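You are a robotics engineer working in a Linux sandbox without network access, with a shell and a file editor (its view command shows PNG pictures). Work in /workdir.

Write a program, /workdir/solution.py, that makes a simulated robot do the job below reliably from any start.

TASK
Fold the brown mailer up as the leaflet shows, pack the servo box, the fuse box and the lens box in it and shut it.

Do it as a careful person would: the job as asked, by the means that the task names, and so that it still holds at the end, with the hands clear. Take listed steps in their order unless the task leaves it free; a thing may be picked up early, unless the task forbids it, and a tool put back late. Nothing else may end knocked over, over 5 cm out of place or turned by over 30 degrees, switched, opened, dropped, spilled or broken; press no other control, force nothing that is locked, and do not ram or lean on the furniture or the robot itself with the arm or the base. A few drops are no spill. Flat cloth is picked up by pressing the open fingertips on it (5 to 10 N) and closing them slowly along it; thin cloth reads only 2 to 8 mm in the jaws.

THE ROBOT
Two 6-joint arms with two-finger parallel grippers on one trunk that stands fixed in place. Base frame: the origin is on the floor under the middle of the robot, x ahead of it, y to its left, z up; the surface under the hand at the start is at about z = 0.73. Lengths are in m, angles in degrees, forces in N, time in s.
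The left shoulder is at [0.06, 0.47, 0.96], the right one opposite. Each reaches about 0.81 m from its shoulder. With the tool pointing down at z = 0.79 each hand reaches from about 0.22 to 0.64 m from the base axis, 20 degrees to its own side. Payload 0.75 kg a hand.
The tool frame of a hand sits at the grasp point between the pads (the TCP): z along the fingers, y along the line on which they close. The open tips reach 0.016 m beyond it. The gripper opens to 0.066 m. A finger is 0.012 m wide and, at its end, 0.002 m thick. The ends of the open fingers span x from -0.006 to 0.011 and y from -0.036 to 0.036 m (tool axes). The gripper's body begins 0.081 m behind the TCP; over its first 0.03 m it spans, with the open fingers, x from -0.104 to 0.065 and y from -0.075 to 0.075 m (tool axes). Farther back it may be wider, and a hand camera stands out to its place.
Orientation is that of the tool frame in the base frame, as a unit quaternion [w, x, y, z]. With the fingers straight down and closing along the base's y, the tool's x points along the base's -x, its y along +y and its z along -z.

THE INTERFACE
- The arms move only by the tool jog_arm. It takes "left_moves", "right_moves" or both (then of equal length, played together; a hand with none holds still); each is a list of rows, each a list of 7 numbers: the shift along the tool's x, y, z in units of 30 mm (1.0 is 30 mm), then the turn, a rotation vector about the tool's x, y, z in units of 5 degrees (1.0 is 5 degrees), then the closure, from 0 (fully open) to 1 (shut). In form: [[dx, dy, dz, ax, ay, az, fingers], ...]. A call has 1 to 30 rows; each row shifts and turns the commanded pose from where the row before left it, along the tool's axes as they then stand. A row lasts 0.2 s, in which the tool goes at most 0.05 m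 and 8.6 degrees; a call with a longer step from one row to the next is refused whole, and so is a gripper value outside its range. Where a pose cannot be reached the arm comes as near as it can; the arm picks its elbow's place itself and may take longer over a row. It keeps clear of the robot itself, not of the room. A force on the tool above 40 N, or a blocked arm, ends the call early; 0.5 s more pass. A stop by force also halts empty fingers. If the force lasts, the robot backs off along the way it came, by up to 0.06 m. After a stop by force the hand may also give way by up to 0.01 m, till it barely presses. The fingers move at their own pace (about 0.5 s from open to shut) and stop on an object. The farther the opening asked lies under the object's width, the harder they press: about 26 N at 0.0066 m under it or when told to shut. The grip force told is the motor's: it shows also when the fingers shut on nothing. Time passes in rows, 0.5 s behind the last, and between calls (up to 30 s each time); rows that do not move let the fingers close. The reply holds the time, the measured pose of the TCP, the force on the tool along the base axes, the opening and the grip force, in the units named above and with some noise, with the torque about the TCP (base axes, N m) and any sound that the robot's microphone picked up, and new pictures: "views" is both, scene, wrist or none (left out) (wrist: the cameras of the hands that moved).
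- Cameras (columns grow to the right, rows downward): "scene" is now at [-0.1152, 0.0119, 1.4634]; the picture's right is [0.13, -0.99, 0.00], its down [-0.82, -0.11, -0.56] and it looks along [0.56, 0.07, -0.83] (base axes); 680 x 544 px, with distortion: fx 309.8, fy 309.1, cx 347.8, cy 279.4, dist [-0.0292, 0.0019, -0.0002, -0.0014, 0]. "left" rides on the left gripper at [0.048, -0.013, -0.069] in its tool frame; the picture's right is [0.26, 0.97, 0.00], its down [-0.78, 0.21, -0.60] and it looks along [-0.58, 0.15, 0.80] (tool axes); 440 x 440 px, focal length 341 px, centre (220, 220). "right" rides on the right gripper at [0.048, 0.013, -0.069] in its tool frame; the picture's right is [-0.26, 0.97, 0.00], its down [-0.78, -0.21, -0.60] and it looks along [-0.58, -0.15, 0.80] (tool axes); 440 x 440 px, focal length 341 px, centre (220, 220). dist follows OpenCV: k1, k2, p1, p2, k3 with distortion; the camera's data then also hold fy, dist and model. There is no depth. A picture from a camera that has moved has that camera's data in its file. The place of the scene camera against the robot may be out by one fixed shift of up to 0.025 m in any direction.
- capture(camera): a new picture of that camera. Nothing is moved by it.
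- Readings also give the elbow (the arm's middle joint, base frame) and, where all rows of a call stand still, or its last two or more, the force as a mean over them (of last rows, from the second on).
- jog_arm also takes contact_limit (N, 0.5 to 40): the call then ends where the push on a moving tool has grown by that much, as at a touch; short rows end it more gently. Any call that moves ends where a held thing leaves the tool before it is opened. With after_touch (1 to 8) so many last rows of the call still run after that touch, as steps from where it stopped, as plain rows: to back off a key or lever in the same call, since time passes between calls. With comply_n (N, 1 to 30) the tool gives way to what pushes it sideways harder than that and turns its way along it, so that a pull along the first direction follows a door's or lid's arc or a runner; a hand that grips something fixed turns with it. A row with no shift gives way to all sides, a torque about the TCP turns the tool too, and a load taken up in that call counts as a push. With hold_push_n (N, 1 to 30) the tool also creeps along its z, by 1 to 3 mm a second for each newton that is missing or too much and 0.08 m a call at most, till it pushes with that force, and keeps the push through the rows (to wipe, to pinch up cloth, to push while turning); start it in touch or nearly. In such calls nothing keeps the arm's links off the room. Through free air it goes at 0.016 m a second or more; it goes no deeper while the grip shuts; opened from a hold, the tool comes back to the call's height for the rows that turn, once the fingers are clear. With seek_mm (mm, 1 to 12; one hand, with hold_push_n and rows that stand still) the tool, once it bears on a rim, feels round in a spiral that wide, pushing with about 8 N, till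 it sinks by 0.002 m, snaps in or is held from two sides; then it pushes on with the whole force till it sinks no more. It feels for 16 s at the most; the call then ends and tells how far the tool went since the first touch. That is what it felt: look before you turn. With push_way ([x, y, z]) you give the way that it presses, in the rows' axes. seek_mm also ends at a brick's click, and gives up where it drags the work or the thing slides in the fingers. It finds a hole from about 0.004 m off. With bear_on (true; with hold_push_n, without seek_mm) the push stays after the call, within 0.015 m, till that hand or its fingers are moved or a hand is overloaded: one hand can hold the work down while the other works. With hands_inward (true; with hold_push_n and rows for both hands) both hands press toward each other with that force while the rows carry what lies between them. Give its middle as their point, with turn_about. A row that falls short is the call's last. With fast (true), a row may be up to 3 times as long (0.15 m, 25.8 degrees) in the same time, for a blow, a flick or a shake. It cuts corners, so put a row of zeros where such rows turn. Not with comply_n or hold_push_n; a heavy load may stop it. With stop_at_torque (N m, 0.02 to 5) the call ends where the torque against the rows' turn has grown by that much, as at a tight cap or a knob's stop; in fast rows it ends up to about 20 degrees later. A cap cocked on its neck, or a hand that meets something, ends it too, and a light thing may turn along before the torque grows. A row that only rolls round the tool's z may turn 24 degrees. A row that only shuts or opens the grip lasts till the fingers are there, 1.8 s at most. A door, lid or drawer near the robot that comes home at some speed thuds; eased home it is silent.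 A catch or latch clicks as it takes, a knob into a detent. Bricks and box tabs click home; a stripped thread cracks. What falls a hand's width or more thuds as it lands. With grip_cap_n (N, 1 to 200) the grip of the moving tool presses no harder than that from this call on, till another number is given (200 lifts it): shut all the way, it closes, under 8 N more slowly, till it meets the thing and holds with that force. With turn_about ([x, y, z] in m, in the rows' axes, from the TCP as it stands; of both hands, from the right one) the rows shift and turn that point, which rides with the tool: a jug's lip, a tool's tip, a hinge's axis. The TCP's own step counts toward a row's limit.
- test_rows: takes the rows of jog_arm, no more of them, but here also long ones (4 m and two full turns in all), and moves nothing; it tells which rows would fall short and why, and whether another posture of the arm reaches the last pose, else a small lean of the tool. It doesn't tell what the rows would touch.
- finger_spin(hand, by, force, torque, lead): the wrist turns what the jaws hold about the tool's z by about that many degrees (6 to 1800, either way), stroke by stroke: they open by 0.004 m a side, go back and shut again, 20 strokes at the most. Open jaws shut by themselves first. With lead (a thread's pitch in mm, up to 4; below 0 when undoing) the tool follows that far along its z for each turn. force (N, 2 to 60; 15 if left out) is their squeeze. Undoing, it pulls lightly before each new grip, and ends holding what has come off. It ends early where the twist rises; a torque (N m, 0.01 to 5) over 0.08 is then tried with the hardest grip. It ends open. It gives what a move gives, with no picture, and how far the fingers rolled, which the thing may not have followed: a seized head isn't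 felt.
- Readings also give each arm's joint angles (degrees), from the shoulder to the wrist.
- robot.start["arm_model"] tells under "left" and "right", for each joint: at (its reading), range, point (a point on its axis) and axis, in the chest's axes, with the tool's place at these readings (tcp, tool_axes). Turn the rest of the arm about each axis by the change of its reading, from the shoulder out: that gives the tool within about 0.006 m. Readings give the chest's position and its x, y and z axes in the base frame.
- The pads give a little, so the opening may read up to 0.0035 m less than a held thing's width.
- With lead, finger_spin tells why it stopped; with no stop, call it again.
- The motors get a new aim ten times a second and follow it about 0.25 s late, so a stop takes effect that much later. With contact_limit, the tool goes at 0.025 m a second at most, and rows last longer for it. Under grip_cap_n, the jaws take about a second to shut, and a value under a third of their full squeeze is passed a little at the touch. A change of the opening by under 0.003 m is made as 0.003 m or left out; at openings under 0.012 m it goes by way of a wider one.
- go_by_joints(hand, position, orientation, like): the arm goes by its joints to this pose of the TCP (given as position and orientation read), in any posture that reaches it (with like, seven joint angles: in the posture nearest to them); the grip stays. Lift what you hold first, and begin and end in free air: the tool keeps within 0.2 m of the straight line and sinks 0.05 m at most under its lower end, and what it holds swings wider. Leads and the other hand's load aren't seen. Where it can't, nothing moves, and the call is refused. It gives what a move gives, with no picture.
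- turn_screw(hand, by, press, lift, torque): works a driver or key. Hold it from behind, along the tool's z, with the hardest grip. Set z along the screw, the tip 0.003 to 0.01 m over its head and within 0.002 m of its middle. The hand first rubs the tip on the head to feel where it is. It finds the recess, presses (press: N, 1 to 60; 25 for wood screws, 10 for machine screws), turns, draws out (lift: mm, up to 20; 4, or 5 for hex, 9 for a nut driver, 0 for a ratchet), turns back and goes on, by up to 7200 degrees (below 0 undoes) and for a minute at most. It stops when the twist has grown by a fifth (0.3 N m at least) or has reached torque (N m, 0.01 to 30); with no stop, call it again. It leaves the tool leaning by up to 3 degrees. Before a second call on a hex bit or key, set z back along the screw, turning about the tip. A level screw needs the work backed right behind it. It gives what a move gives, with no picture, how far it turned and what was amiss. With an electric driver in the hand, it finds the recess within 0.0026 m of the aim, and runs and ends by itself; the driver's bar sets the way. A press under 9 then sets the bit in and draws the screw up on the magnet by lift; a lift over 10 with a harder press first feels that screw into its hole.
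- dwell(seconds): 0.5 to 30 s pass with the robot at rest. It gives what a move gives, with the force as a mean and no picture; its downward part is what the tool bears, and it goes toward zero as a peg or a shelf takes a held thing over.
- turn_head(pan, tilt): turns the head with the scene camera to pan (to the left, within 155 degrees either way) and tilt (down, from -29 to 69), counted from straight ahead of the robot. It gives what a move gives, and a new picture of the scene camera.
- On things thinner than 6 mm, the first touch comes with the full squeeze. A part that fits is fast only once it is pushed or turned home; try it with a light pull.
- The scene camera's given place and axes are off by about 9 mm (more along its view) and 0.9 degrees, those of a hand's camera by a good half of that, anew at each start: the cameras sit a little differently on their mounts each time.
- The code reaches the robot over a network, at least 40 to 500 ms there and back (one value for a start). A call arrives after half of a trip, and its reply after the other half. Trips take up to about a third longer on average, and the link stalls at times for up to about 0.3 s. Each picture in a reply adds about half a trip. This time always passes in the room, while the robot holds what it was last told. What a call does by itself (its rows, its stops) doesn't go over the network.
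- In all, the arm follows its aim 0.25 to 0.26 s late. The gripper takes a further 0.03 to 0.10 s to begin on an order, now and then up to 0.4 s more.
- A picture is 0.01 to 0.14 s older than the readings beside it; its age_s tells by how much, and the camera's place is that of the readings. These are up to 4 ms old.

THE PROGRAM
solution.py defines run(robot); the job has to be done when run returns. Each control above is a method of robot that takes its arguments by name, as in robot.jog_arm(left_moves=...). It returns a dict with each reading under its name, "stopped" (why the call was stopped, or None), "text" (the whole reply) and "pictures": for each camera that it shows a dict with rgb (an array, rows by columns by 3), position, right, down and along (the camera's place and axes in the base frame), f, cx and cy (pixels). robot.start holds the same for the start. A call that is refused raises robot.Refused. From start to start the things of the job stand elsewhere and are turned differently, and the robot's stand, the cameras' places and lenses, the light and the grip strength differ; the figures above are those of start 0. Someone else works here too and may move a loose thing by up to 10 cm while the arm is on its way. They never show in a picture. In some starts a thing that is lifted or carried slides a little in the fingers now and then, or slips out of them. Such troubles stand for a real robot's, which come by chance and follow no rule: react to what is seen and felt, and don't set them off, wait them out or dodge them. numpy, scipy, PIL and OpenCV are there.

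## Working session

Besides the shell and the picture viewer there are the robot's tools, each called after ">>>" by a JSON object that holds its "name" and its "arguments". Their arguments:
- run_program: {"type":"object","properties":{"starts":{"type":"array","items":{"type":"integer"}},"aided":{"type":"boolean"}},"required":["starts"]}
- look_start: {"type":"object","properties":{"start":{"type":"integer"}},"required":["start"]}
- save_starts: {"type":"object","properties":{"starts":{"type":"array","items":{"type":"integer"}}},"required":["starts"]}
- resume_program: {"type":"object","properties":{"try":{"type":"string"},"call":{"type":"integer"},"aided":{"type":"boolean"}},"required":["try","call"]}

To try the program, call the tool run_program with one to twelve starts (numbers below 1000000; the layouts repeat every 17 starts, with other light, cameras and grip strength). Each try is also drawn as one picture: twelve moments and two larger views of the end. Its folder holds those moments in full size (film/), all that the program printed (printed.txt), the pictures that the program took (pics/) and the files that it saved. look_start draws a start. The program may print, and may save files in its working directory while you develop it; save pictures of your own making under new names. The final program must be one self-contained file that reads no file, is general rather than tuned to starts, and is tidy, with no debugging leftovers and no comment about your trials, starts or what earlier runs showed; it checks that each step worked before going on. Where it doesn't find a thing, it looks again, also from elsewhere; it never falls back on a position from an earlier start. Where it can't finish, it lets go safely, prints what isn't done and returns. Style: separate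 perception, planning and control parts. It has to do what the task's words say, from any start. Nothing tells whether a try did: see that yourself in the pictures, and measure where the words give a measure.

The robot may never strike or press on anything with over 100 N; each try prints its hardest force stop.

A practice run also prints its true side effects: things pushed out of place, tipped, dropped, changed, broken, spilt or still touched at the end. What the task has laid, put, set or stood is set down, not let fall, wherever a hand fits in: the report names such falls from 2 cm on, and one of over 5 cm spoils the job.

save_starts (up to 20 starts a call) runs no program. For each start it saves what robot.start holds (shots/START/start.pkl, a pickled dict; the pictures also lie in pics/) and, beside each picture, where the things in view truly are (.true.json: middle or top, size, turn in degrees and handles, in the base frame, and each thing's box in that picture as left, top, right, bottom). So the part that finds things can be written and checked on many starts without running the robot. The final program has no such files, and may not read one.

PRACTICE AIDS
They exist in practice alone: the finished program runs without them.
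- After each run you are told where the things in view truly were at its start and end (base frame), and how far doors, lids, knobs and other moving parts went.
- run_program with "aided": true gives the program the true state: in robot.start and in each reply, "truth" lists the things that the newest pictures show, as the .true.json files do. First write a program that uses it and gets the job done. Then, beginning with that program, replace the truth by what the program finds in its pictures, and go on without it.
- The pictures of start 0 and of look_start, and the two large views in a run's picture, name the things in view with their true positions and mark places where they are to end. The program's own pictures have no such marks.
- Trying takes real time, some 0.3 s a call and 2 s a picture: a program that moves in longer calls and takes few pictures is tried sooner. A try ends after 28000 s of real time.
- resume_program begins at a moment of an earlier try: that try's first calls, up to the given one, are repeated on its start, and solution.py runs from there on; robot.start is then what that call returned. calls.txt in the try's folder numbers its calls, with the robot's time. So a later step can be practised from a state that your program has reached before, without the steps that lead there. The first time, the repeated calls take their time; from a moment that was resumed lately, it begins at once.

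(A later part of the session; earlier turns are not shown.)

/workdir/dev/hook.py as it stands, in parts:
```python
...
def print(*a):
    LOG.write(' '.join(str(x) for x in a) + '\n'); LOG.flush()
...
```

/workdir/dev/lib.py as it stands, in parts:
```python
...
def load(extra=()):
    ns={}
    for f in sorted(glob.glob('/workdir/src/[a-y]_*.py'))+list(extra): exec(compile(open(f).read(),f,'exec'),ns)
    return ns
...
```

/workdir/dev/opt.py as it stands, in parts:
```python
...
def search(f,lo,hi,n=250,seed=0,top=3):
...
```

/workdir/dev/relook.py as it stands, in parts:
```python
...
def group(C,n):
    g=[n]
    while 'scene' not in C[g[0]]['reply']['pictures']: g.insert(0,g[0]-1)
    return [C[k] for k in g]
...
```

```bash
cd /workdir; cat dev/hook.py dev/mk.py dev/dry.py | head -230; cat /tmp/nips.py
```

```text
import pickle, base64, zlib, sys, time as _time, traceback
np.set_printoptions(precision=1, suppress=True, linewidth=200)
LOG = open('log.txt', 'w')
_print = print
def print(*a):
    LOG.write(' '.join(str(x) for x in a) + '\n'); LOG.flush()
def fmt(v, n=0): return ','.join(f'{x:.{n}f}' for x in v)
TRUE_NAME = {'front': 'front wall', 'back': 'back wall', 'lid': 'lid', 'tuck': 'tuck flap'}
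for _s in SIDE:
    TRUE_NAME.update({_s + ' front ear': _s + ' front ear', _s + ' back ear': _s + ' back ear', _s + ' wing': _s + ' lid wing',
                      _s + ' outer': _s + ' outer wall', _s + ' top': _s + ' wall top', _s + ' inner': _s + ' inner wall'})
def short(n): return ''.join(w[0] for w in n.split())
class Dev:
    calls = 0; truth = {}; seen = set(); derived = set(); log = []; step = 0; job = None
def absorb(r):
    Dev.seen = set(); Dev.derived = set()
    for t in r.get('truth', []):
        n = t['name'].replace('brown mailer ', ''); Dev.truth[n] = t; Dev.seen.add(n)
    m = Dev.truth.get('brown mailer')
    for w, sign in (('front', -1), ('back', 1)):
        ears = [Dev.truth[f'{s} {w} ear'] for s in SIDE if f'{s} {w} ear' in Dev.seen]
        if m and ears and w + ' wall' not in Dev.seen and Dev.truth.get(w + ' wall', {}).get('now', 0) > 30:
            a = np.mean([vec(*e['axis']) * np.sign(e['axis'][2]) for e in ears], 0); u = rot(Z, m['yaw'] + 90) @ X
            Dev.truth[w + ' wall'] = dict(Dev.truth[w + ' wall'], now=round(float(np.degrees(np.arctan2(a[2], sign * a @ u))), 1)); Dev.derived.add(w + ' wall')
def true_folds(seen=False): return {n: Dev.truth[t]['now'] for n, t in TRUE_NAME.items() if t in Dev.truth and (not seen or t in Dev.seen | Dev.derived)}
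def true_text():
    m = Dev.truth.get('brown mailer')
    if not m: return ''
    return f"M{fmt(1000*vec(*m['centre'][:2]))},{wrap(m['yaw']+90, 360):.0f}" + (f",t{m['tilt']:.0f} " if m['tilt'] > 0.9 else ' ') + ' '.join(f"{short(n)}={a:.0f}" for n, a in true_folds(True).items() if abs(a) > 1.9)
SKIP = {'call', 'play', 'follow', 'move', 'go', 'view', 'act', '<lambda>', 'ensure', 'reach_fold', '<listcomp>', 'run', '<module>', 'logged_look', 'checked_ensure', 'logged_move', 'shift', 'command_by_joints', 'main', 'logged_sight'}
def tag():
    names, f = [], sys._getframe(1)
    while f:
        if f.f_code.co_filename == tag.__code__.co_filename and f.f_code.co_name not in SKIP: names.append(f.f_code.co_name)
        f = f.f_back
    return '/'.join(names[::-1][1:][-3:])
_call = Rig.call
def call(self, name, **kw):
    r = _call(self, name, **kw); Dev.calls += 1; absorb(r)
    hands = [h for h in SIDE if h + '_moves' in kw]
    Dev.log.append(dict(n=Dev.calls, name=name, reply={k: (v if k != 'pictures' else {c: {a: b for a, b in p.items() if a != 'rgb'} for c, p in v.items()}) for k, v in r.items() if k not in ('truth',)}, truth=dict(Dev.truth), seen=set(Dev.seen), x=self.belief.x.copy(), cov=self.belief.cov.copy() if name == 'capture' else None,
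                        arms={h: (self.arms[h].joints.copy(), self.arms[h].slack.copy(), self.arms[h].push.copy()) for h in hands}, tag=tag()))
    extra = [l[:110] for l in r['text'].split('\n') if not l.startswith(('time', 'left_', 'right_', 'chest', 'head pan', 'left joints allow', 'right joints allow')) and 'stops so far' not in l]
    if name == 'capture': Dev.pictures.append((kw['camera'], true_folds(True))); return r
    out = f"#{Dev.calls} {tag()}"
    for h in hands:
        out += f" {h[0]}:{fmt(1000*self.belief.axes.T@(self.tip(h)-self.belief.origin))} e{fmt(1000*self.lag(h))} F{fmt(r[h+'_contact_force'])} w{1000*self.opening(h):.1f}/{r[h+'_finger_force']:.0f}"
    print(out, '|', true_text(), *(['!!'] + extra if extra and name == 'jog_arm' else []))
    return r
Rig.call = call
Dev.pictures = []
def true_pose(b):
    m = Dev.truth['brown mailer']; src = [vec(0, 0)]; dst = [vec(*m['centre'][:2])]
    piv = {'front': (-56.5, 0), 'back': (56.5, 0), 'left outer': (0, 93), 'right outer': (0, -93)}
    for n, p in piv.items():
        if TRUE_NAME[n] in Dev.seen: src.append(vec(*p) * MM); dst.append(vec(*Dev.truth[TRUE_NAME[n]]['pivot'][:2]))
    src, dst = np.array(src), np.array(dst); a, c = src - src.mean(0), dst - dst.mean(0); y0 = np.radians(m['yaw'] + 90)
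    yaw = np.arctan2((a[:, 0] * c[:, 1] - a[:, 1] * c[:, 0]).sum() + 0.004 * np.sin(y0), (a * c).sum() + 0.004 * np.cos(y0))
    return vec(*(dst.mean(0) - turn(Z, yaw)[:2, :2] @ src.mean(0)), yaw)
_look = Skills.look
def logged_look(self, *hands, **kw):
    Dev.pictures = []; t = _time.process_time(); o = _look(self, *hands, **kw); b = self.belief
    seen = {}
    for _, folds in Dev.pictures: seen.update(folds)
    text = ''
    if 'brown mailer' in Dev.truth:
        d = b.x[POSE] - true_pose(b); text = f"dP{fmt(1000*d[:2],1)},{np.degrees(wrap(d[2])):.1f} "
    for n in HINGES:
        true = seen.get(n); s = np.degrees(b.spread(FOLD[n]))
        if n in b.settled and (true is None or abs(b.fold(n) - true) < 12): continue
        if true is not None and abs(b.fold(n) - true) > 2.5:
            text += f"{short(n)}={b.fold(n):.0f}~{s:.0f}({true:.0f})! "
            if abs(b.fold(n) - true) > max(5, 3 * s):
                text += 'FALSE '
                if CHEAT: b.expect(n, true, 2)
        elif s > 3: text += f"{short(n)}={b.fold(n):.0f}~{s:.0f} "
    print(f"#{Dev.calls} LOOK {tag()} {','.join(hands)} {_time.process_time()-t:.1f}s {text}" + (f"unseen {set(('scene',)+hands)-o.seen} " if len(o.seen) <= len(hands) else '') + (f"missed {[short(m) for m in o.missed]}" if o.missed else ''))
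    return o
Skills.look = logged_look
_sight = Boxes.sight_box
def logged_sight(self, hand, name, near):
    ok = _sight(self, hand, name, near); t = next((t for n, t in Dev.truth.items() if n.startswith(name)), None); text = ''
    if ok: box = self.boxes[name]; text = f"{fmt(1000*box.place[:2])},{box.yaw:.0f}"
    if t: text += f" true {fmt(1000*vec(*t['centre']))},{t['yaw']:.0f}" + (f" tilt {t['tilt']:.0f}" if t.get('tilt', 0) > 1 else '')
    print(f"#{Dev.calls} SIGHT {tag()} {hand} {name} {ok} {text}")
    return ok
Boxes.sight_box = logged_sight
def checkpoint(job, name):
    rig = job.rig
    arms = {h: dict(a.__dict__, goal=tuple(a.goal), command=tuple(a.command)) for h, a in rig.arms.items()}
    views = {c: dict(v.__dict__, rgb=v.rgb.shape, smooth=None) for c, v in job.last_views.items()}
    extra = {k: v for k, v in job.__dict__.items() if k not in ('rig', 'belief', 'bay', 'boxes', 'last_views')}
    pickle.dump(dict(time=rig.reply['time'], calls=Dev.calls, step=Dev.step, truth=Dev.truth, belief=rig.belief.__dict__, arms=arms, clicks=rig.clicks, views=views, extra=extra,
                     bay=job.bay and tuple(job.bay), boxes={n: tuple(b) for n, b in job.boxes.items()}), open(f'state_{Dev.calls}.pkl', 'wb'))
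    print(f"== {Dev.calls} t={rig.reply['time']:.0f} {name}", true_text())
class Abort(Exception): pass
Dev.tries = {}; Dev.first = 0; BUDGET = 1100; RETRIES = 2
_ensure = Skills.ensure
def checked_ensure(self, aim, done, act, *a, **kw):
    def main():
        Dev.tries[aim] = Dev.tries.get(aim, 0) + 1
        checkpoint(self, aim)
        if Dev.calls - Dev.first > BUDGET or (Dev.tries[aim] > RETRIES and not aim.startswith(('move', 'tow', 'fold the back part', 'pack'))): raise Abort(aim)
        act()
    return _ensure(self, aim, done, main, *a, **kw)
Skills.ensure = checked_ensure
def begin(robot):
    job = Job(robot); rig = job.rig
    if STATES and robot.start['time'] > 1:
        s = pickle.loads(zlib.decompress(base64.b64decode(STATES[min(STATES, key=lambda t: abs(t - robot.start['time']))])))
        Dev.calls, Dev.truth, Dev.step, rig.clicks = s['calls'], s['truth'], s['step'], s['clicks']; rig.belief.__dict__.update(s['belief']); job.__dict__.update(s['extra'])
        for h, a in s['arms'].items(): rig.arms[h].__dict__.update(a, goal=Pose(*a['goal']), command=Pose(*a['command']))
        job.bay = s['bay'] and Bay(*s['bay']); job.boxes = {n: Box(*b) for n, b in s['boxes'].items()}
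        for c, v in s['views'].items():
            job.last_views[c] = View.__new__(View); job.last_views[c].__dict__.update(v, rgb=np.zeros(v['rgb'], np.uint8))
    absorb(robot.start); Dev.first = Dev.calls
    return job
def run(robot):
    job = Dev.job = begin(robot); steps = job.steps(); result = 'DONE'
    try:
        for Dev.step in range(Dev.step, min(UPTO, len(steps))):
            checkpoint(job, 'STEP ' + steps[Dev.step][0]); steps[Dev.step][1]()
        Dev.step += 1; checkpoint(job, 'END')
        if UPTO >= len(steps): job.let_go()
    except (Failure, Abort) as failure:
        result = f'STOPPED in {steps[min(Dev.step, len(steps) - 1)][0]}: {failure}'
    except Exception:
        print(traceback.format_exc()); result = 'CRASH'
    print('RESULT', result, f"t={job.rig.reply['time']:.0f} cpu={_time.process_time():.0f}", true_text()); _print(result)
    pickle.dump(Dev.log, open('log.pkl', 'wb'))
_move = Rig.move
def logged_move(self, paths, *a, **kw):
    if self.belief.spread(POSE)[0] < 0.02 and NEAR:
        fr = self.belief.frames(); up = [n for n in PANELS if fr[n][0][2, 2] < 0.95]; low = {}
        fine = subdivide({h: [self.goal(h)] + list(p) for h, p in paths.items()}, 0.02, 10)
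        for h, path in fine.items():
            o = OTHER[h]; tree = cKDTree(body_cloud(fine[o][-1] if o in fine else self.goal(o)))
            for p in path:
                B = body_cloud(p); g = {short(n): panel_gap(fr, n, B) for n in up}
                g['table'] = B[:, 2].min() - TABLE; g['hand'] = tree.query(B[::3], distance_upper_bound=0.03)[0].min()
                g['plate'] = np.hypot(np.maximum(B[:, 0] - 0.18, 0), np.maximum(B[:, 2] - 0.83, 0)).min()
                for k, v in g.items(): low[h[0] + ':' + k] = min(low.get(h[0] + ':' + k, 1), v)
        bad = [f'{k}={1000*v:.0f}' for k, v in low.items() if v < 0.004]
        if bad: print('   near', *bad)
    return _move(self, paths, *a, **kw)
Rig.move = logged_move
NEAR = True
CHEAT = False
#!/usr/bin/env python3
"""mk.py [UPTO [run call]...] [NAME=value...] | final: src (+ hook) -> solution.py"""
import sys,glob,zlib,base64,pickle,py_compile
src=''.join(open(f).read() for f in sorted(glob.glob('/workdir/src/[a-y]_*.py')))
if sys.argv[1:2]==['final']:
    open('/workdir/solution.py','w').write(src); py_compile.compile('/workdir/solution.py',doraise=True); sys.exit()
opts=[a for a in sys.argv[1:] if '=' in a]; args=[a for a in sys.argv[1:] if '=' not in a]
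states={}; upto=int(args[0]) if args else 99
for run,n in zip(args[1::2],args[2::2]):
    d=sorted(glob.glob('/workdir/runs/'+run+'*'))[0]; raw=open(f'{d}/state_{n}.pkl','rb').read(); s=pickle.loads(raw)
    t=s.get('time') or next(e for e in pickle.load(open(d+'/log.pkl','rb')) if e['n']==int(n))['reply']['time']
    states[float(t)]=base64.b64encode(zlib.compress(raw)).decode(); print('resume',d.split('/')[-1],'call',s['calls'],'t',t)
open('/workdir/solution.py','w').write(src+f'\nSTATES={states!r}\nUPTO={upto}\n'+open('/workdir/dev/hook.py').read()+'\n'.join(opts)+'\n')
py_compile.compile('/workdir/solution.py',doraise=True)
"""Kinematic dry run: no pictures, folds as expected."""
import sys; sys.path.insert(0,'/workdir/dev')
from lib import *
import lib
NS=Job.__init__.__globals__
BAYS={}; QUICK='-q' in sys.argv; sys.argv=[a for a in sys.argv if a!='-q']
class Refused(Exception): pass
class Fake:
    Refused=Refused
    def __init__(s,start):
        s.start=pickle.load(open(f'/workdir/shots/{start}/start.pkl','rb')); s.n=0; s.t=0
        s.cmd={h:Pose(*read_pose(s.start,h),0.0) for h in SIDE}; s.q={h:read_joints(s.start,h) for h in SIDE}; s.width={h:None for h in SIDE}
    def reply(s):
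        s.n+=1; r=dict(stopped=None,text='')
        for h in SIDE:
            q=s.q[h]; tool,axes,piv,d=chain(h,q); sag=SAG_PER_METRE*(d*np.cross(tool-0.12*axes[:,2]-piv,-Z)).sum(1); q=q+sag
            p,a=chain(h,q)[:2]; x,y,z,w=Rotation.from_matrix(a).as_quat(); k=-SIDE[h]; j=np.degrees(q)
            r.update({h+'_wrist_torque':np.zeros(3),h+'_position':p,h+'_orientation':(w,x,y,z),h+'_joint angles':[k*j[0],j[1],0,j[2],k*j[3],j[4],k*j[5]],h+'_gripper_width':0.055 if s.cmd[h].grip==1 and 'nip' in where() else 0.009 if s.cmd[h].grip==1 and 'pinch_wall' in where() else FULL_OPENING*(1-s.cmd[h].grip),h+'_contact_force':np.zeros(3)})
        return r
    def jog_arm(s,**kw):
        for h in SIDE:
            for row in kw.get(h+'_moves',[]):
                c=s.cmd[h]; s.cmd[h]=Pose(c.position+c.axes@vec(*row[:3])*0.03,c.axes@from_rotvec(np.radians(vec(*row[3:6])*5)),row[6]); s.t+=0.2
                q=inverse_kinematics(h,*s.cmd[h][:2],s.q[h])
                if q is None: raise Failure('OUT OF REACH')
                if np.abs(q-s.q[h]).max()>np.radians(25) or np.any(np.abs(q)>np.radians([175,105,165,178,128,178])): s.warn=getattr(s,'warn',0)+1; s.warn<4 and print('   joints',h,where(),np.degrees(q).round(),np.degrees(np.abs(q-s.q[h]).max()).round())
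                s.q[h]=q
        s.t+=0.7; return s.reply()
    def go_by_joints(s,hand,position,orientation,**kw):
        w,x,y,z=orientation; s.cmd[hand]=Pose(vec(*position),Rotation.from_quat([x,y,z,w]).as_matrix(),s.cmd[hand].grip); s.q[hand]=upright_joints(hand,*s.cmd[hand][:2]); return s.reply()
    def dwell(s,seconds): s.t+=seconds; return s.reply()
def where():
    f=sys._getframe(); out=[]
    while f:
        if isinstance(f.f_locals.get('self'),Job) and f.f_code.co_name not in('ensure','reach_fold','<lambda>','act'): out.append(f.f_code.co_name)
        f=f.f_back
    return '/'.join(out[::-1][-3:])
class Dry(Job):
    def setup(s,start,bay,rng=None):
        T={t['name']:t for t in json.load(open(f'/workdir/shots/{start}/pics/000_scene.true.json'))['things']}
        m=T['brown mailer']; s.belief.reset(POSE,vec(*m['centre'][:2],np.radians(m['yaw']+90)),1e-3); s.bay=bay
        s.belief.reset(CALIBRATION,0,1e-4)
        s.true={n:Box(n,vec(*T[n+' box']['centre'][:2],TABLE),T[n+' box']['yaw']) for n in BOX_SIZE}
        for c in ('scene','left','right'): s.last_views[c]=View(c,s.rig.reply)
        for h in SIDE: s.rig.jump(h,home(h))
        s.log=[]
    def get_bearings(s): s.calibrate(CALIBRATION_VIEWS)
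    def look(s,*h,slip=0,earlier=()):
        for k in FOLD.values(): s.belief.reset(k,s.belief.x[k],0.01 if s.belief.x[k] else 1e-4)
        s.belief.reset(POSE,s.belief.x[POSE],1e-3)
        for c in h: s.last_views[c]=s.last_views[c].imagined({k:read_joints(s.rig.reply,k) for k in SIDE},{k:s.rig.opening(k) for k in SIDE})
        return Outcome(0,s.belief,set(),set())
    def find_box(s,name):
        if not s.inspect(name,s.true[name].place): raise Failure('cannot inspect '+name)
    def sight_box(s,hand,name,near): s.boxes[name]=s.true[name]; return True
    def check_boxes(s,names): [s.box(n) for n in names]
    def measure(s,hand,hinges,least=2):
        if QUICK: s.look()
        else: super().measure(hand,hinges,least)
    def holds(s,h,w): return True
    def lock_wall(s,hand): super().lock_wall(hand); s.rig.clicks+=2
    def transfer(s,name,grasp,target,inside=False):
        print(f'   {"pack" if inside else "PARK"} {name} {tuple(grasp)} {s.boxes[name].place[:2].round(3)} -> {target.place[:2].round(3)} {target.yaw%180:.0f}')
        old=s.pick; 
        def pick(n,g):
            ok=old(n,g); s.true[name]=target; return ok
        s.pick=pick
import re,sys,glob,numpy as np
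for d in sum((sorted(glob.glob(f'runs/{r}_start*')) for r in sys.argv[1:]),[]):
    L=open(d+'/log.txt').read().split('\n'); on=False; out=[]; cur=[]
    for i,l in enumerate(L):
        if 'STEP' in l: on='raise the front' in l
        if not on: continue
        if re.match(r'#\d+ (lift/)?nip/(land|press) ',l) or re.match(r'#\d+ lift/nip(/land|/press)? ',l):
            m=re.search(r' ([lr]):(-?\d+),(-?\d+),(-?\d+) e(-?\d+),(-?\d+),(-?\d+) F\S+ w([\d.]+)/(\d+)',l); f=re.search(r' f=(-?\d+)',l)
            cur.append((m.groups(),int(f.group(1)) if f else 0))
        elif 'LOOK lift/nip/approach' in l: dp=re.search(r'dP(\S+)',l).group(1)
        elif cur and 'near' not in l:
            g=cur[3][0]; out.append(f"{g[0]} dP{dp.split(',')[0]} e{g[4]},{g[5]},{g[6]} w{float(cur[4][0][7]):.0f}>{float(cur[5][0][7]):.0f} f{cur[5][1]}>{cur[-1][1]}"); cur=[]
    print(d[5:8],d[14:].ljust(2),' | '.join(out))
```

```bash
cd /workdir; export OMP_NUM_THREADS=1; python3 /tmp/nips.py 091 092 100 | cut -c1-260; cat > /tmp/curls.py <<'X'
import re,sys,glob
for d in sum((sorted(glob.glob(f'runs/{r}_start*')) for r in sys.argv[1:]),[]):
    L=open(d+'/log.txt').read().split('\n'); out=[]; cur=None
    for l in L:
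        f=re.search(r' f=(-?\d+)',l)
        if 'curl/curl_front' in l and 'LOOK' not in l and 'approach' not in l:
            if cur is None: cur=[]
            cur.append(int(f.group(1)) if f else 0)
        elif cur and l.startswith('=='):
            out.append(f"{cur} -> {f.group(1) if f else '?'}"); cur=None
    print(d[5:8],d[14:].ljust(2),' | '.join(out))
X
python3 /tmp/curls.py 091 092 100 | cut -c1-200
```

```text
091 0  l dP-5.8 e-5,3,-3 w57>56 f30>9 | l dP-5.0 e-3,6,-2 w57>55 f50>23
091 1  r dP5.1 e-5,-1,-1 w54>53 f30>8 | r dP5.1 e-3,-4,-1 w57>56 f49>21 | r dP5.7 e-3,-4,-1 w54>51 f63>30
091 10 r dP-4.1 e-4,-0,-0 w57>57 f29>8 | r dP-4.0 e-2,-2,0 w59>55 f50>23
091 12 r dP3.6 e-1,-4,-3 w60>58 f29>9 | r dP4.0 e-1,-5,-2 w60>57 f50>22
091 13 r dP3.0 e-2,-4,-2 w60>57 f30>9 | r dP2.8 e-3,-3,-1 w57>56 f50>21
091 14 l dP1.9 e-3,1,-1 w57>56 f30>9 | l dP2.3 e-3,1,-1 w60>56 f50>22
091 16 r dP0.9 e-3,-3,-1 w59>58 f30>9 | r dP0.8 e-2,-3,-0 w59>57 f50>22
091 2  r dP5.7 e-3,-4,-2 w58>57 f30>9 | r dP6.1 e-4,-6,-1 w57>56 f50>23
091 3  l dP0.5 e-3,2,-1 w57>57 f30>9 | l dP0.4 e-2,2,-1 w59>56 f50>22
091 5  l dP7.3 e-3,2,-2 w60>56 f30>9 | l dP7.0 e-3,2,-1 w57>56 f50>22
091 7  r dP3.8 e-6,-1,-0 w55>55 f30>8 | r dP3.7 e-3,-2,0 w56>56 f50>23
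091 8  l dP0.1 e-3,1,-0 w59>56 f30>9 | l dP0.2 e-2,4,0 w58>56 f50>21 | l dP0.7 e-3,5,0 w50>49 f67>32
092 11 l dP0.2 e-6,-0,-2 w54>54 f30>8 | l dP0.1 e-2,2,-1 w59>56 f49>21 | l dP0.7 e-3,3,-1 w52>49 f67>32
092 12 r dP3.8 e-3,-5,-3 w58>57 f30>9 | r dP3.9 e-1,-4,-2 w56>55 f50>23
092 13 r dP3.2 e-4,-2,-1 w57>57 f29>9 | r dP3.2 e-2,-4,-1 w60>55 f50>23
092 15 l dP10.1 e-4,1,-1 w59>57 f29>8 | l dP9.6 e-2,2,0 w57>55 f50>22
092 16 r dP0.6 e-3,-1,-1 w57>56 f29>8 | r dP0.8 e-1,-2,-0 w57>56 f49>20 | r dP1.2 e-3,-2,-0 w51>49 f66>32
092 18 r dP6.0 e-3,-2,-2 w59>57 f30>8 | r dP6.5 e-2,-3,-1 w60>55 f50>22
092 2  r dP5.9 e-2,-2,-1 w57>57 f29>8 | r dP6.3 e-2,-3,-1 w59>57 f50>23
092 3  l dP0.6 e-3,4,-1 w60>56 f30>9 | l dP0.1 e-2,3,-1 w59>56 f50>21
092 4  l dP4.7 e-3,3,-0 w59>58 f30>9 | l dP4.9 e-4,4,-0 w57>56 f50>21 | l dP5.4 e-2,3,-0 w52>50 f66>31
092 6  l dP4.7 e-4,1,-1 w56>56 f30>9 | l dP4.7 e-1,3,-1 w60>56 f50>22
092 7  r dP4.0 e-2,-1,-0 w61>58 f31>9 | r dP3.7 e-2,-0,0 w60>56 f50>21 | r dP4.2 e-1,-1,0 w54>49 f66>32
092 9  l dP3.2 e-3,3,-2 w57>57 f30>9 | l dP2.7 e-1,2,-2 w57>56 f50>22
100 19 r dP4.7 e-1,-1,-2 w61>59 f31>9 | r dP4.8 e-2,-1,-1 w60>56 f50>23
100 20 l dP-0.3 e-5,2,-0 w55>55 f30>9 | l dP-1.1 e-2,4,-0 w57>56 f50>21
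100 21 l dP3.2 e-5,1,-1 w55>55 f30>8 | l dP3.1 e-4,2,-1 w57>55 f50>22
100 22 l dP6.5 e-3,1,-2 w57>57 f29>8 | l dP7.0 e-2,2,-1 w58>56 f50>23
100 23 l dP4.6 e-2,1,0 w57>57 f29>8 | l dP5.0 e-2,3,0 w59>57 f50>23
100 25 l dP1.4 e-3,3,-1 w57>57 f29>9 | l dP1.5 e-3,5,-1 w57>55 f50>23
100 26 l dP3.8 e-2,2,-3 w57>57 f29>9 | l dP3.6 e-2,2,-2 w57>55 f50>22
100 27 r dP-4.3 e-2,-3,-0 w57>57 f30>9 | r dP-3.9 e-2,-2,0 w59>56 f50>21 | r dP-3.1 e-2,-1,0 w48>26 f99>49
100 29 r dP3.9 e-3,-7,-2 w54>23 f0>0 | r dP3.9 e-5,-6,-2 w49>15 f0>0 | r dP3.9 e-4,-8,-2 w52>18 f0>0 | r dP4.1 e-4,-7,-2 w53>11 f0>0 | r dP4.1 e-4,-8,-2 w52>18 f0>0 | r dP3.6 e-4,-8,-2 w53>24 f0>0
100 30 r dP2.1 e-2,-3,-1 w60>57 f30>8 | r dP2.5 e-2,-1,-1 w60>55 f50>22
100 32 l dP10.1 e-3,3,-1 w54>29 f0>0 | l dP10.0 e-2,4,-1 w61>56 f30>9 | l dP9.6 e-2,4,-0 w57>56 f50>21
100 35 r dP7.0 e-2,-3,-1 w60>58 f31>9 | r dP7.2 e-2,-3,-1 w60>56 f50>22
091 0  [23, 45, 67, 90, 108, 134, 135, 80] -> 80
091 1  [30, 46, 70, 87, 106, 134, 136, 80] -> 80
091 10 [23, 45, 66, 86, 108, 135, 137, 81] -> 81
091 12 [23, 48, 72, 93, 114, 136, 138, 82] -> 82
091 13 [22, 43, 67, 91, 109, 134, 136, 80] -> 80
091 14 [22, 47, 70, 88, 113, 137, 140, 83] -> 83
091 16 [22, 46, 69, 92, 112, 136, 138, 82] -> 82
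091 2  [21, 42, 67, 90, 109, 133, 135, 80] -> 80
091 3  [22, 47, 68, 88, 109, 136, 138, 82] -> 82
091 5  [23, 47, 70, 94, 111, 137, 139, 82] -> 82
091 7  [23, 45, 69, 86, 108, 136, 138, 82] -> 82
091 8  [38, 56, 71, 80, 94, 126, 128, 76] -> 76
092 11 [36, 52, 71, 82, 94, 125, 128, 75] -> 75
092 12 [23, 46, 70, 89, 109, 135, 137, 81] -> 81
092 13 [23, 45, 69, 91, 110, 135, 137, 81] -> 81
092 15 [22, 47, 71, 91, 112, 136, 139, 82] -> 82
092 16 [34, 54, 72, 83, 100, 129, 133, 78] -> 78
092 18 [18, 48, 74, 94, 113, 137, 139, 82] -> 82
092 2  [23, 42, 66, 88, 110, 136, 138, 82] -> 82
092 3  [22, 48, 69, 88, 108, 135, 137, 81] -> 81
092 4  [38, 55, 72, 80, 94, 125, 129, 76] -> 76
092 6  [22, 45, 68, 89, 107, 135, 137, 81] -> 81
092 7  [32, 52, 73, 81, 94, 121, 124, 73] -> 73
092 9  [22, 44, 67, 90, 112, 137, 140, 83] -> 83
100 19 [23, 44, 65, 86, 109, 136, 138, 82] -> 82
100 20 [21, 42, 64, 84, 105, 132, 134, 79] -> 79
100 21 [22, 46, 68, 90, 109, 136, 138, 82] -> 82
100 22 [23, 44, 70, 92, 112, 137, 139, 82] -> 82
100 23 [23, 46, 67, 87, 108, 136, 138, 82] -> 82
100 25 [23, 45, 68, 89, 108, 134, 136, 80] -> 80
100 26 [22, 47, 69, 89, 112, 136, 139, 82] -> 82
100 27 [62, 77, 82, 89, 91, 93, 50] -> 50 | [61, 77, 81, 87, 89, 90, 50] -> 50
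100 29 
100 30 [22, 46, 68, 89, 110, 136, 139, 82] -> 82
100 32 [21, 46, 69, 89, 110, 135, 137, 81] -> 81
100 35 [23, 47, 70, 91, 114, 136, 139, 82] -> 82
```

```bash
cd /workdir; export OMP_NUM_THREADS=1; for s in 19 35; do grep -n -B9 -A3 "at its end" runs/100_start$s/log.txt | cut -c1-230; echo; done; grep -l "at its end" runs/09*/log.txt runs/100*/log.txt; cat src/f_plan.py
```

```text
444-#491 lock_side/stand_walls l:4,73,66 e-1,0,1 F-6,4,5 w64.8/0 | M381,-28,1 f=69 b=62 lfe=96 lbe=90 li=21 ri=20
445-#492 lock_side/stand_walls/press l:5,74,62 e-1,1,-3 F0,0,8 w63.9/0 | M380,-27,1 f=70 b=62 lfe=96 lbe=90 li=21 ri=20
446-#493 lock_side/stand_walls/press l:7,75,62 e1,2,-3 F0,-1,18 w63.8/0 | M380,-27,1 f=72 b=61 lfe=95 lbe=89 li=21 ri=20
447-#494 lock_side/stand_walls l:2,74,49 e-1,0,-4 F1,-3,17 w17.3/0 | M380,-26,0 f=81 b=92 lfe=100 lbe=92 li=21 ri=20
448-#495 measure/visit_vantage/travel r:-43,-25,191 e0,1,-2 F-4,-4,2 w66.0/0 | M380,-26,0 f=81 b=92 lfe=100 lbe=92 li=21
449-#497 LOOK lock_side/stand_walls/measure right 2.3s dP4.0,1.6,0.1 lbe=85~2(92)! FALSE 
450-#498 lock_side/stand_walls l:6,73,48 e-0,2,-3 F4,-3,12 w18.2/0 | M380,-26,0 f=84 b=88 lfe=99 lbe=89 li=21
451-#499 measure/visit_vantage/travel r:-43,-27,189 e1,-0,-4 F4,4,-1 w66.0/0 | M380,-26,0 f=84 b=88 lfe=98 lbe=89 li=21
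452-#501 LOOK lock_side/stand_walls/measure right 1.5s dP3.9,1.5,0.1 
453:While trying to lock the right wall: a joint of the left arm is at its end.
454-#502 recover/let_go/grip r:-44,-27,189 e-0,-1,-4 F5,4,-1 w66.0/0 | M380,-26,0 f=84 b=88 lfe=98 lbe=88 li=21
455-#503 lock_side/recover/let_go r:-43,-27,204 e1,-0,-1 F1,0,-5 w66.0/0 | M380,-26,0 f=84 b=88 lfe=98 lbe=88 li=21
456-#504 recover/let_go/back_out r:-59,-72,238 e1,0,-2 F5,5,-2 w66.0/0 | M380,-26,0 f=84 b=88 lfe=98 lbe=88 li=21 rfe=97

398-#447 lock_side/stand_walls/press l:6,77,64 e0,2,-1 F4,-3,8 w63.5/0 | M379,-26,1 f=71 b=62 lfe=95 lbe=92 li=20 ri=20
399-#448 lock_side/stand_walls/press l:7,78,63 e2,3,-2 F-0,-2,19 w63.0/0 | M379,-26,1 f=72 b=62 lfe=94 lbe=92 li=20 ri=20
400-#449 lock_side/stand_walls l:2,75,51 e-1,0,-2 F-1,-1,20 w21.1/0 | M380,-25,1 f=81 b=90 lfe=97 lbe=95 li=20 ri=20
401-#450 measure/visit_vantage/travel r:-20,-123,184 e34,-44,14 F7,2,-2 w65.8/0 | M380,-25,1 f=81 b=90 lfe=97 lbe=95 li=20 ri=20
402-#451 measure/visit_vantage/travel r:-53,-78,173 e1,-1,1 F-5,-4,2 w65.8/0 | M380,-25,1 f=81 b=90 lfe=97 lbe=95 li=20 ri=20
403-#453 LOOK lock_side/stand_walls/measure right 2.6s dP8.5,3.8,0.0 lbe=90~1(95)! ri=25~3(20)! 
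404-#454 lock_side/stand_walls l:2,75,48 e-3,-0,-3 F3,-5,12 w16.5/0 | M380,-25,1 f=85 b=92 lfe=99 lbe=96 li=20
405-#455 measure/visit_vantage/travel r:-52,-77,172 e1,-0,1 F-6,-3,2 w65.8/0 | M380,-25,1 f=85 b=92 lfe=98 lbe=96 li=20
406-#457 LOOK lock_side/stand_walls/measure right 1.6s dP8.2,4.0,0.2 lfe=95~1(98)! lbe=89~1(96)! FALSE 
407:While trying to lock the right wall: a joint of the left arm is at its end.
408-#458 recover/let_go/grip r:-52,-78,172 e1,-0,1 F-4,-2,1 w65.8/0 | M380,-25,1 f=85 b=92 lfe=98 lbe=95 li=20
409-#459 lock_side/recover/let_go r:-53,-79,183 e1,-1,-0 F1,0,-4 w65.8/0 | M380,-25,1 f=85 b=92 lfe=98 lbe=95 li=20
410-#460 recover/let_go/back_out r:-35,-125,217 e2,-1,-2 F0,0,-5 w65.8/0 | M380,-25,1 f=85 b=92 lfe=98 lbe=95 li=20 ri=20

runs/090_start8/log.txt
runs/091_start1/log.txt
runs/091_start7/log.txt
runs/092_start15/log.txt
runs/092_start3/log.txt
runs/100_start19/log.txt
runs/100_start35/log.txt

# ----------------------------------------------------------------------------
# Planning
# ----------------------------------------------------------------------------

def attitude(hand, lean, pitch=0, spin=0):
    """Tool axes in the mailer's frame, from fingers down and closing along v.

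    The hand leans toward its own side and pitches toward the lid; a spin of 90 degrees
    turns its camera toward its own side.
    """
    s = SIDE[hand]
    return rot(Y, pitch) @ rot(X, -s * lean) @ rot(Z, -s * spin) @ DOWN


def home(hand):
    """Where a hand waits, out of the scene camera's way."""
    return Pose(vec(0.27, SIDE[hand] * 0.40, 0.96), DOWN, 0.0)


def above(pose, back=0.06):
    return shifted(pose, -back * pose.axes[:, 2] + Z * 0.02)


def swung(pose, pivot, axis, degrees):
    rotation = rot(axis, degrees)
    return Pose(pivot + rotation @ (pose.position - pivot), rotation @ pose.axes, pose.grip)


def off_table(pose, height=4 * MM):
    return shifted(pose, Z * max(0, TABLE + height - finger_cloud(pose)[:, 2].min()))


def between_keys(keys, at):
    """A row between those of a table of key values; `at` counts rows."""
    return [np.interp(at, range(len(keys)), column) for column in np.transpose(keys)]


def finger_cloud(pose, finger=0):
    plus, minus = both_fingers(FINGER_POINTS, FULL_OPENING * (1 - pose.grip))
    return pose.position + {1: plus, -1: minus, 0: np.vstack([plus, minus])}[finger] @ pose.axes.T


def body_cloud(pose):
    return pose.position + BODY_POINTS @ pose.axes.T


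def distance_map(outline):
    """Distance (m) from an outline on a millimetre grid, with the grid's corner."""
    corner = outline[:, :2].min(0) - 40 * MM
    cells = (outline[:, 1::-1] - corner[::-1]) / MM
    outside = np.ones(tuple(np.ceil(cells.max(0)[::-1]).astype(int) + 41), np.uint8)
    cv2.fillPoly(outside, [np.round(cells).astype(np.int32)], 0)
    return cv2.distanceTransform(outside, cv2.DIST_L2, 5) * MM, corner


PANEL_DISTANCE = {name: distance_map(panel.outline) for name, panel in PANELS.items()}


def beside_panel(name, flat):
    """How far points in flat coordinates lie beside a panel's outline (40 mm at most)."""
    distance, corner = PANEL_DISTANCE[name]
    cells = np.clip(np.round((flat[:, :2] - corner) / MM).astype(int), 0, np.array(distance.shape) - 1)
    return distance[cells[:, 0], cells[:, 1]]


def panel_gap(frames, name, points):
    flat = (points - frames[name][1]) @ frames[name][0]
    return np.hypot(beside_panel(name, flat), flat[:, 2] - CARD / 2).min() - CARD / 2


JOINT_RANGE = np.radians([(-170, 170), (-100, 68), (22, 160), (-165, 165), (8, 122), (-170, 170)])
CLEARANCE = 14 * MM
LEAFLET_SLOPE = 0.2


def reachable_joints(hand, pose):
    q = upright_joints(hand, pose.position, pose.axes)
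    return q if q is not None and np.all((q > JOINT_RANGE[:, 0]) & (q < JOINT_RANGE[:, 1])) else None


def arm_cloud(hand, joints, grip):
    """Points on the fingers, the hand and the forearm."""
    position, axes, pivots, directions = chain(hand, joints)
    pose = Pose(position, axes, grip)
    ring = 35 * MM * np.array([directions[2], -directions[2], *(s * np.cross(*directions[2:4]) for s in (1, -1))])
    forearm = (np.linspace(pivots[2], pivots[3], 16)[:, None] + ring).reshape(-1, 3)
    return np.vstack([finger_cloud(pose)[::4], body_cloud(pose), forearm])


def box_cloud(box):
    length, width, height = BOX_SIZE[box.name] / MM
    corners = box_corners((-length / 2, -width / 2, 0), (length / 2, width / 2, height))
    return box.place + surface_points(corners, 5 * MM) @ rot(Z, box.yaw).T


def room_gap(bay, points):
    """How far points stay from the robot's plate, the leaflets and the things in the next bay.

    The bay's clearings are places where a box was seen, so that nothing else stands there.
    """
    x, y, height = (points - Z * TABLE).T

    def corner(beside, over):
        return np.hypot(np.maximum(beside, 0), np.maximum(over, 0)).min()

    to_leaflet, to_line = bay.far + LEAFLET_SLOPE * height - x, bay.left - y
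    for place in bay.clearings:
        to_line[np.hypot(x - place[0], y - place[1]) < 0.08] = 0.1
    return min(corner(x - PLATE_FRONT, height + TABLE - PLATE_TOP) - 8 * MM, to_leaflet.min(),
               corner(to_leaflet - 0.06, to_line + 0.01),
               corner(to_line + 0.035, height - 0.075), corner(to_line + 0.13, height - 0.11))


def panel_outlines(frames):
    return {name: PANELS[name].outline @ rotation.T + shift for name, (rotation, shift) in frames.items()}


class Obstacles:
    """What a hand keeps clear of: the mailer, the bay's bounds, and `others`, points on boxes and the other arm.

    `load` holds points on what the hand carries, in the tool's frame.
    """

    def __init__(self, hand, frames, bay, others, load=()):
        self.hand, self.frames, self.bay = hand, frames, bay
        self.raised = [name for name, outline in panel_outlines(frames).items() if outline[:, 2].max() > TABLE + 6 * MM]
        self.others, self.load = cKDTree(np.reshape(others, (-1, 3))), np.reshape(load, (-1, 3))

    def gap(self, joints, grip, table=True):
        position, axes = chain(self.hand, joints)[:2]
        points = np.vstack([arm_cloud(self.hand, joints, grip), position + self.load @ axes.T])
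        return min(points[:, 2].min() - TABLE - CARD if table else np.inf, room_gap(self.bay, points),
                   self.others.query(points[::2], distance_upper_bound=0.06)[0].min(),
                   *(panel_gap(self.frames, name, points) for name in self.raised))

    def room_at(self, pose, table=True):
        """The gap at a pose; below zero where the arm cannot reach it."""
        joints = reachable_joints(self.hand, pose)
        return -1.0 if joints is None else self.gap(joints, pose.grip, table)


def joint_line(start, end, step=np.radians(6)):
    return np.linspace(start, end, 2 + int(np.abs(end - start).max() / step))[1:]


def waypoints(belief, hand):
    """Places beside, before and over the mailer through which a hand may travel."""
    places = ((-10, 230, 190), (-60, 230, 120), (-50, 130, 130), (-40, 40, 130), (-60, 330, 200), (100, 260, 200),
              (130, 260, 90))
    return [belief.point(u, SIDE[hand] * v, z) for u, v, z in places] + [home(hand).position]


def plan_route(obstacles, start, goal, places):
    """Poses that lead from one pose to another through free air, by way of some of the given places."""
    hand = obstacles.hand
    ends = [upright_joints(hand, pose.position, pose.axes) for pose in (start, goal)]
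    if ends[0] is None or ends[1] is None:
        raise NoWay(f"the {hand} arm cannot reach {np.round(goal.position, 3)}")
    stops = [shifted(pose, Z * lift) for pose in (start, goal) for lift in (0.025, 0.06, 0.12)]
    stops += [shifted(pose, -0.04 * pose.axes[:, 2]) for pose in (start, goal)]
    stops += [Pose(place, axes, goal.grip) for place in places for axes in (start.axes, goal.axes, DOWN)]
    nodes = ends + [q for q in (reachable_joints(hand, stop) for stop in stops) if q is not None]
    grip = min(start.grip, goal.grip)
    gaps = [min(obstacles.gap(q, grip), 1.5 * CLEARANCE) for q in nodes]
    places = [chain(hand, q)[0] for q in nodes]

    def cost(a, b):
        return 0.05 + np.linalg.norm(places[a] - places[b]) + 0.08 * np.abs(nodes[a] - nodes[b]).max()

    def free(a, b):
        line = joint_line(nodes[a], nodes[b], np.radians(2))
        slack = 0.5 * MM * np.arange(len(line)) - MM
        needed = np.minimum(CLEARANCE, np.minimum(gaps[a] + slack, gaps[b] + slack[::-1]))
        return all(obstacles.gap(q, grip) >= need for q, need in zip(line[:-1], needed))

    queue, done = [(0.0, 0.0, [0])], {k for k in range(2, len(nodes)) if gaps[k] < CLEARANCE}
    while queue:
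        _, spent, route = heapq.heappop(queue)
        last = route[-1]
        if last in done or (len(route) > 1 and not free(route[-2], last)):
            continue
        if last == 1:
            return [Pose(*chain(hand, q)[:2], goal.grip)
                    for a, b in zip(route, route[1:]) for q in joint_line(nodes[a], nodes[b])]
        done.add(last)
        for k in set(range(len(nodes))) - done:
            heapq.heappush(queue, (spent + cost(last, k) + cost(k, 1), spent + cost(last, k), route + [k]))
    raise NoWay(f"no free way for the {hand} hand")


CALIBRATION_VIEWS = (  # lean, pitch, spin, the point looked at (u, v), distance
    (15, 20, 0, (120, 30), 0.3), (35, 0, -20, (130, 60), 0.2), (5, 0, 40, (40, 70), 0.26),
    (0, 0, 90, (60, 40), 0.3), (5, -15, 150, (30, 100), 0.24), (0, -20, 100, (140, 90), 0.18))
WORKING_VIEWS = (
    (25, 0, -90, (60, 60), 0.22), (50, 0, 0, (40, 90), 0.18), (45, 0, 90, (40, 130), 0.17),
    (5, -24, 180, (20, 70), 0.17))


def line_of_sight(hand):
    """Where a hand's camera looks, in the tool's frame."""
    return vec(-0.58, 0.15 * SIDE[hand], 0.80)


def camera_pose(hand, target, distance, axes):
    """The pose from which a hand's camera looks straight at a target."""
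    return Pose(target - axes @ (vec(48, -13 * SIDE[hand], -69) * MM + distance * line_of_sight(hand)), axes, 0.0)


def vantage_near(obstacles, target, distance, lean, pitch, spin, room=0.04):
    """A free pose for looking at a target, with an attitude as near as may be to the given one, or None."""
    changes = sorted(itertools.product(range(-20, 50, 10), range(-30, 31, 10)), key=lambda change: np.hypot(*change))
    poses = (camera_pose(obstacles.hand, target, distance, attitude(obstacles.hand, lean + a, pitch + b, spin))
             for a, b in changes)
    return next((pose for pose in poses if obstacles.room_at(pose) > room), None)


def best_vantages(belief, obstacles, view, hinges, earlier):
    """Free poses for the camera of `view`, first those that would tell most about some hinges and the mailer's place.

    They see the hinges from other sides than the `earlier` views did.
    """
    hand = view.name
    target = np.mean([belief.middle(name) for name in hinges], 0)
    sights = [unit(target - belief.camera(other).position) for other in earlier]
    weights = np.zeros(len(belief.x))
    weights[POSE], weights[[FOLD[name] for name in hinges]] = (10, 10, 1), 1
    rated = []
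    for *angles, distance in itertools.product((0, 25, 50), (-25, 0, 25), (-90, 0, 90, 170), (0.17, 0.26)):
        pose = camera_pose(hand, target, distance, belief.axes @ attitude(hand, *angles))
        if all(sight @ pose.axes @ line_of_sight(hand) < 0.85 for sight in sights) and obstacles.room_at(pose) > 0.03:
            joints = reachable_joints(hand, pose) - belief.x[ZEROS[hand]]
            imagined = view.imagined({**view.joints, hand: joints}, {**view.opening, hand: FULL_OPENING})
            effort = 1 + 0.08 * np.abs(joints - view.joints[hand]).max()
            rated.append((effort * spreads_after(belief, imagined) @ weights, pose))
    return [pose for _, pose in sorted(rated, key=lambda item: item[0])]
```

```bash
cd /workdir; export OMP_NUM_THREADS=1; cat > /tmp/ends.py <<'X'
import sys,glob,pickle,re,numpy as np
np.set_printoptions(precision=0,suppress=True,linewidth=200)
for d in ['090_start8','091_start1','091_start7','092_start15','092_start3','100_start19','100_start35']:
    L=open(f'runs/{d}/log.txt').read().split('\n'); log=pickle.load(open(f'runs/{d}/log.pkl','rb'))
    for i,l in enumerate(L):
        if 'at its end' in l:
            h='left' if 'left arm' in l else 'right'
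            n=int(re.match(r'#(\d+)',[x for x in L[:i] if x.startswith('#')][-1]).group(1))
            es=[e for e in log if e['n']<=n and h in e['arms']][-4:]
            print(d,l[:90]); 
            for e in es: print('   ',e['n'],e['tag'],np.degrees(e['arms'][h][0]),np.array(e['reply'][h+'_joint angles']))
X
python3 /tmp/ends.py | cut -c1-200
```

```text
090_start8 #451 lock_side/stand_walls r:4,-80,48 e-1,-2,-2 F-1,-1,13 w18.3/0 | M385,6,2 f=85 b=89 lfe
    438 lock_side/stand_walls/press [  33.   41.  110.   96.   45. -147.] [  33.   39.    0.  109.   98.   47. -148.]
    439 lock_side/stand_walls [  33.   42.  110.   97.   46. -147.] [  34.   40.    0.  109.   98.   48. -148.]
    443 lock_side/stand_walls [  34.   42.  112.  103.   44. -159.] [  35.   39.    0.  112.  104.   45. -159.]
    447 lock_side/stand_walls [  35.   42.  113.  108.   44. -167.] [  35.   39.    0.  113.  109.   44. -167.]
090_start8 #463 lock_side/let_go r:9,-70,58 e-0,3,-5 F5,3,-6 w31.4/0 | M385,5,2 f=74 b=78 lfe=97 rfe=
    443 lock_side/stand_walls [  34.   42.  112.  103.   44. -159.] [  35.   39.    0.  112.  104.   45. -159.]
    447 lock_side/stand_walls [  35.   42.  113.  108.   44. -167.] [  35.   39.    0.  113.  109.   44. -167.]
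    451 lock_side/stand_walls [  36.   42.  116.  119.   44. -184.] [  36.   39.    0.  114.  113.   44. -175.]
    462 lock_side/let_go/grip [  36.   40.  115.  120.   48. -185.] [ 36.  40.   0. 115. 120.  48. 176.]
090_start8 #468 lock_side/let_go/travel r:-117,-376,207 e8,21,-6 F4,2,0 w65.9/0 | M368,43,12 f=82 b=7
    462 lock_side/let_go/grip [  36.   40.  115.  120.   48. -185.] [ 36.  40.   0. 115. 120.  48. 176.]
    463 lock_side/let_go [  36.   38.  116.  119.   47. -183.] [ 36.  40.   0. 115. 120.  48. 176.]
    466 lock_side/let_go/back_out [  29.   31.  125.  113.   50. -183.] [ 30.  31.   0. 125. -68. -50.  -3.]
    467 lock_side/let_go/travel [  20.  -23.  133.   -3.   69. -342.] [  24.    0.    0.  129. -132.  -61.  -91.]
090_start8 #492 fold_wall/roll_wall/approach l:-9,195,39 e-3,8,19 F-4,2,4 w34.0/0 | M369,43,12 f=87 b
    478 lock_side/stand_walls/press [  36.   45.   97.   86.   51. -141.] [  36.   45.    0.   96.   86.   52. -141.]
    479 lock_side/stand_walls/press [  36.   46.   98.   85.   49. -141.] [  36.   45.    0.   97.   86.   51. -142.]
    480 lock_side/stand_walls [  36.   47.   97.   83.   50. -137.] [  36.   46.    0.   96.   83.   52. -136.]
    484 lock_side/stand_walls [  36.   47.   98.   86.   49. -143.] [  36.   45.    0.   98.   87.   50. -144.]
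090_start8 #523 fold_wall/roll_wall/approach l:-7,194,37 e-1,7,18 F-3,3,3 w34.0/0 | M369,41,11 f=87 b
    509 lock_side/stand_walls/press [  36.   45.   98.   86.   51. -140.] [  36.   45.    0.   98.   87.   52. -141.]
    510 lock_side/stand_walls/press [  36.   46.   99.   85.   49. -140.] [  36.   44.    0.   98.   86.   51. -141.]
    511 lock_side/stand_walls [  35.   47.   98.   84.   50. -138.] [  36.   45.    0.   97.   85.   52. -138.]
    515 lock_side/stand_walls [  36.   46.   99.   86.   49. -142.] [  36.   44.    0.   99.   87.   50. -142.]
090_start8 #554 fold_wall/roll_wall/approach l:-10,194,37 e-4,6,17 F-4,3,3 w34.0/0 | M368,41,11 f=89 
    540 lock_side/stand_walls/press [  35.   45.   99.   87.   51. -140.] [  35.   45.    0.   98.   87.   52. -141.]
    541 lock_side/stand_walls/press [  35.   46.   99.   85.   49. -140.] [  36.   44.    0.   98.   87.   51. -141.]
    542 lock_side/stand_walls [  35.   47.   99.   84.   50. -138.] [  36.   45.    0.   98.   85.   52. -138.]
    546 lock_side/stand_walls [  36.   46.  100.   87.   49. -143.] [  36.   44.    0.   99.   88.   50. -143.]
090_start8 #580 fold_wall/roll_wall/approach l:-9,196,39 e-4,8,19 F-3,4,4 w34.0/0 | M367,40,11,t1 f=8
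    570 lock_side/stand_walls [  35.   44.  100.   88.   52. -141.] [  35.   44.    0.  100.   88.   52. -141.]
    571 lock_side/stand_walls/press [  35.   44.  100.   87.   51. -141.] [  35.   44.    0.  100.   88.   52. -142.]
    572 lock_side/stand_walls/press [  35.   45.  101.   86.   49. -141.] [  35.   44.    0.  100.   87.   51. -142.]
    573 lock_side/stand_walls [  35.   46.  100.   85.   50. -139.] [  35.   44.    0.  100.   86.   52. -140.]
091_start1 While trying to lock the right wall: a joint of the left arm is at its end.
    432 lock_side/stand_walls [ -33.   39.  108. -103.   50.  144.] [  33.   40.    0.  108.  103.   50. -144.]
    433 lock_side/stand_walls/press [ -33.   40.  109. -102.   49.  144.] [  33.   40.    0.  108.  103.   50. -145.]
    434 lock_side/stand_walls/press [ -33.   41.  109. -101.   47.  144.] [  33.   40.    0.  108.  103.   49. -145.]
    435 lock_side/stand_walls [ -33.   42.  110. -106.   46.  152.] [  34.   40.    0.  110.  108.   48. -153.]
091_start7 While trying to lock the right wall: a joint of the left arm is at its end.
    462 lock_side/stand_walls [ -39.   42.  103. -111.   44.  145.] [  39.   42.    0.  103.  110.   44. -144.]
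    463 lock_side/stand_walls/press [ -39.   42.  104. -110.   43.  145.] [  39.   42.    0.  103.  110.   43. -145.]
    464 lock_side/stand_walls/press [ -39.   43.  104. -109.   41.  145.] [  39.   42.    0.  103.  110.   42. -145.]
    465 lock_side/stand_walls [ -40.   44.  105. -114.   40.  153.] [  41.   43.    0.  104.  115.   41. -153.]
092_start15 While trying to lock the left wall: a joint of the right arm is at its end.
    431 lock_side/stand_walls/press [  35.   41.  110.  102.   48. -144.] [  35.   39.    0.  109.  103.   50. -144.]
    432 lock_side/stand_walls [  36.   42.  111.  107.   47. -152.] [  36.   40.    0.  111.  107.   48. -152.]
    436 lock_side/stand_walls [  37.   42.  113.  112.   46. -161.] [  37.   40.    0.  112.  113.   47. -162.]
    440 lock_side/stand_walls [  38.   42.  115.  122.   46. -178.] [  39.   40.    0.  114.  123.   48. -173.]
092_start3 While trying to lock the left wall: a joint of the right arm is at its end.
    424 lock_side/stand_walls/press [  36.   40.  110.  104.   45. -143.] [  36.   39.    0.  110.  105.   46. -144.]
    425 lock_side/stand_walls/press [  36.   41.  111.  103.   43. -143.] [  36.   39.    0.  110.  104.   44. -144.]
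    426 lock_side/stand_walls [  36.   42.  112.  108.   42. -151.] [  37.   40.    0.  111.  108.   44. -150.]
    430 lock_side/stand_walls [  39.   42.  116.  124.   41. -176.] [  39.   40.    0.  115.  125.   43. -174.]
100_start19 While trying to lock the right wall: a joint of the left arm is at its end.
    492 lock_side/stand_walls/press [ -37.   40.  108. -106.   45.  146.] [  36.   40.    0.  108.  107.   46. -146.]
    493 lock_side/stand_walls/press [ -37.   41.  109. -105.   43.  146.] [  36.   40.    0.  108.  106.   45. -147.]
    494 lock_side/stand_walls [ -37.   43.  110. -110.   43.  154.] [  38.   41.    0.  109.  111.   44. -154.]
    498 lock_side/stand_walls [ -39.   42.  114. -124.   42.  177.] [  39.   40.    0.  113.  124.   43. -174.]
100_start35 While trying to lock the right wall: a joint of the left arm is at its end.
    447 lock_side/stand_walls/press [ -35.   40.  109. -108.   46.  147.] [  35.   39.    0.  109.  108.   47. -147.]
    448 lock_side/stand_walls/press [ -35.   41.  110. -107.   44.  147.] [  35.   39.    0.  109.  108.   46. -147.]
    449 lock_side/stand_walls [ -36.   42.  111. -111.   44.  154.] [  36.   40.    0.  110.  112.   45. -153.]
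    454 lock_side/stand_walls [ -38.   42.  114. -124.   43.  175.] [  38.   40.    0.  113.  125.   44. -174.]
```

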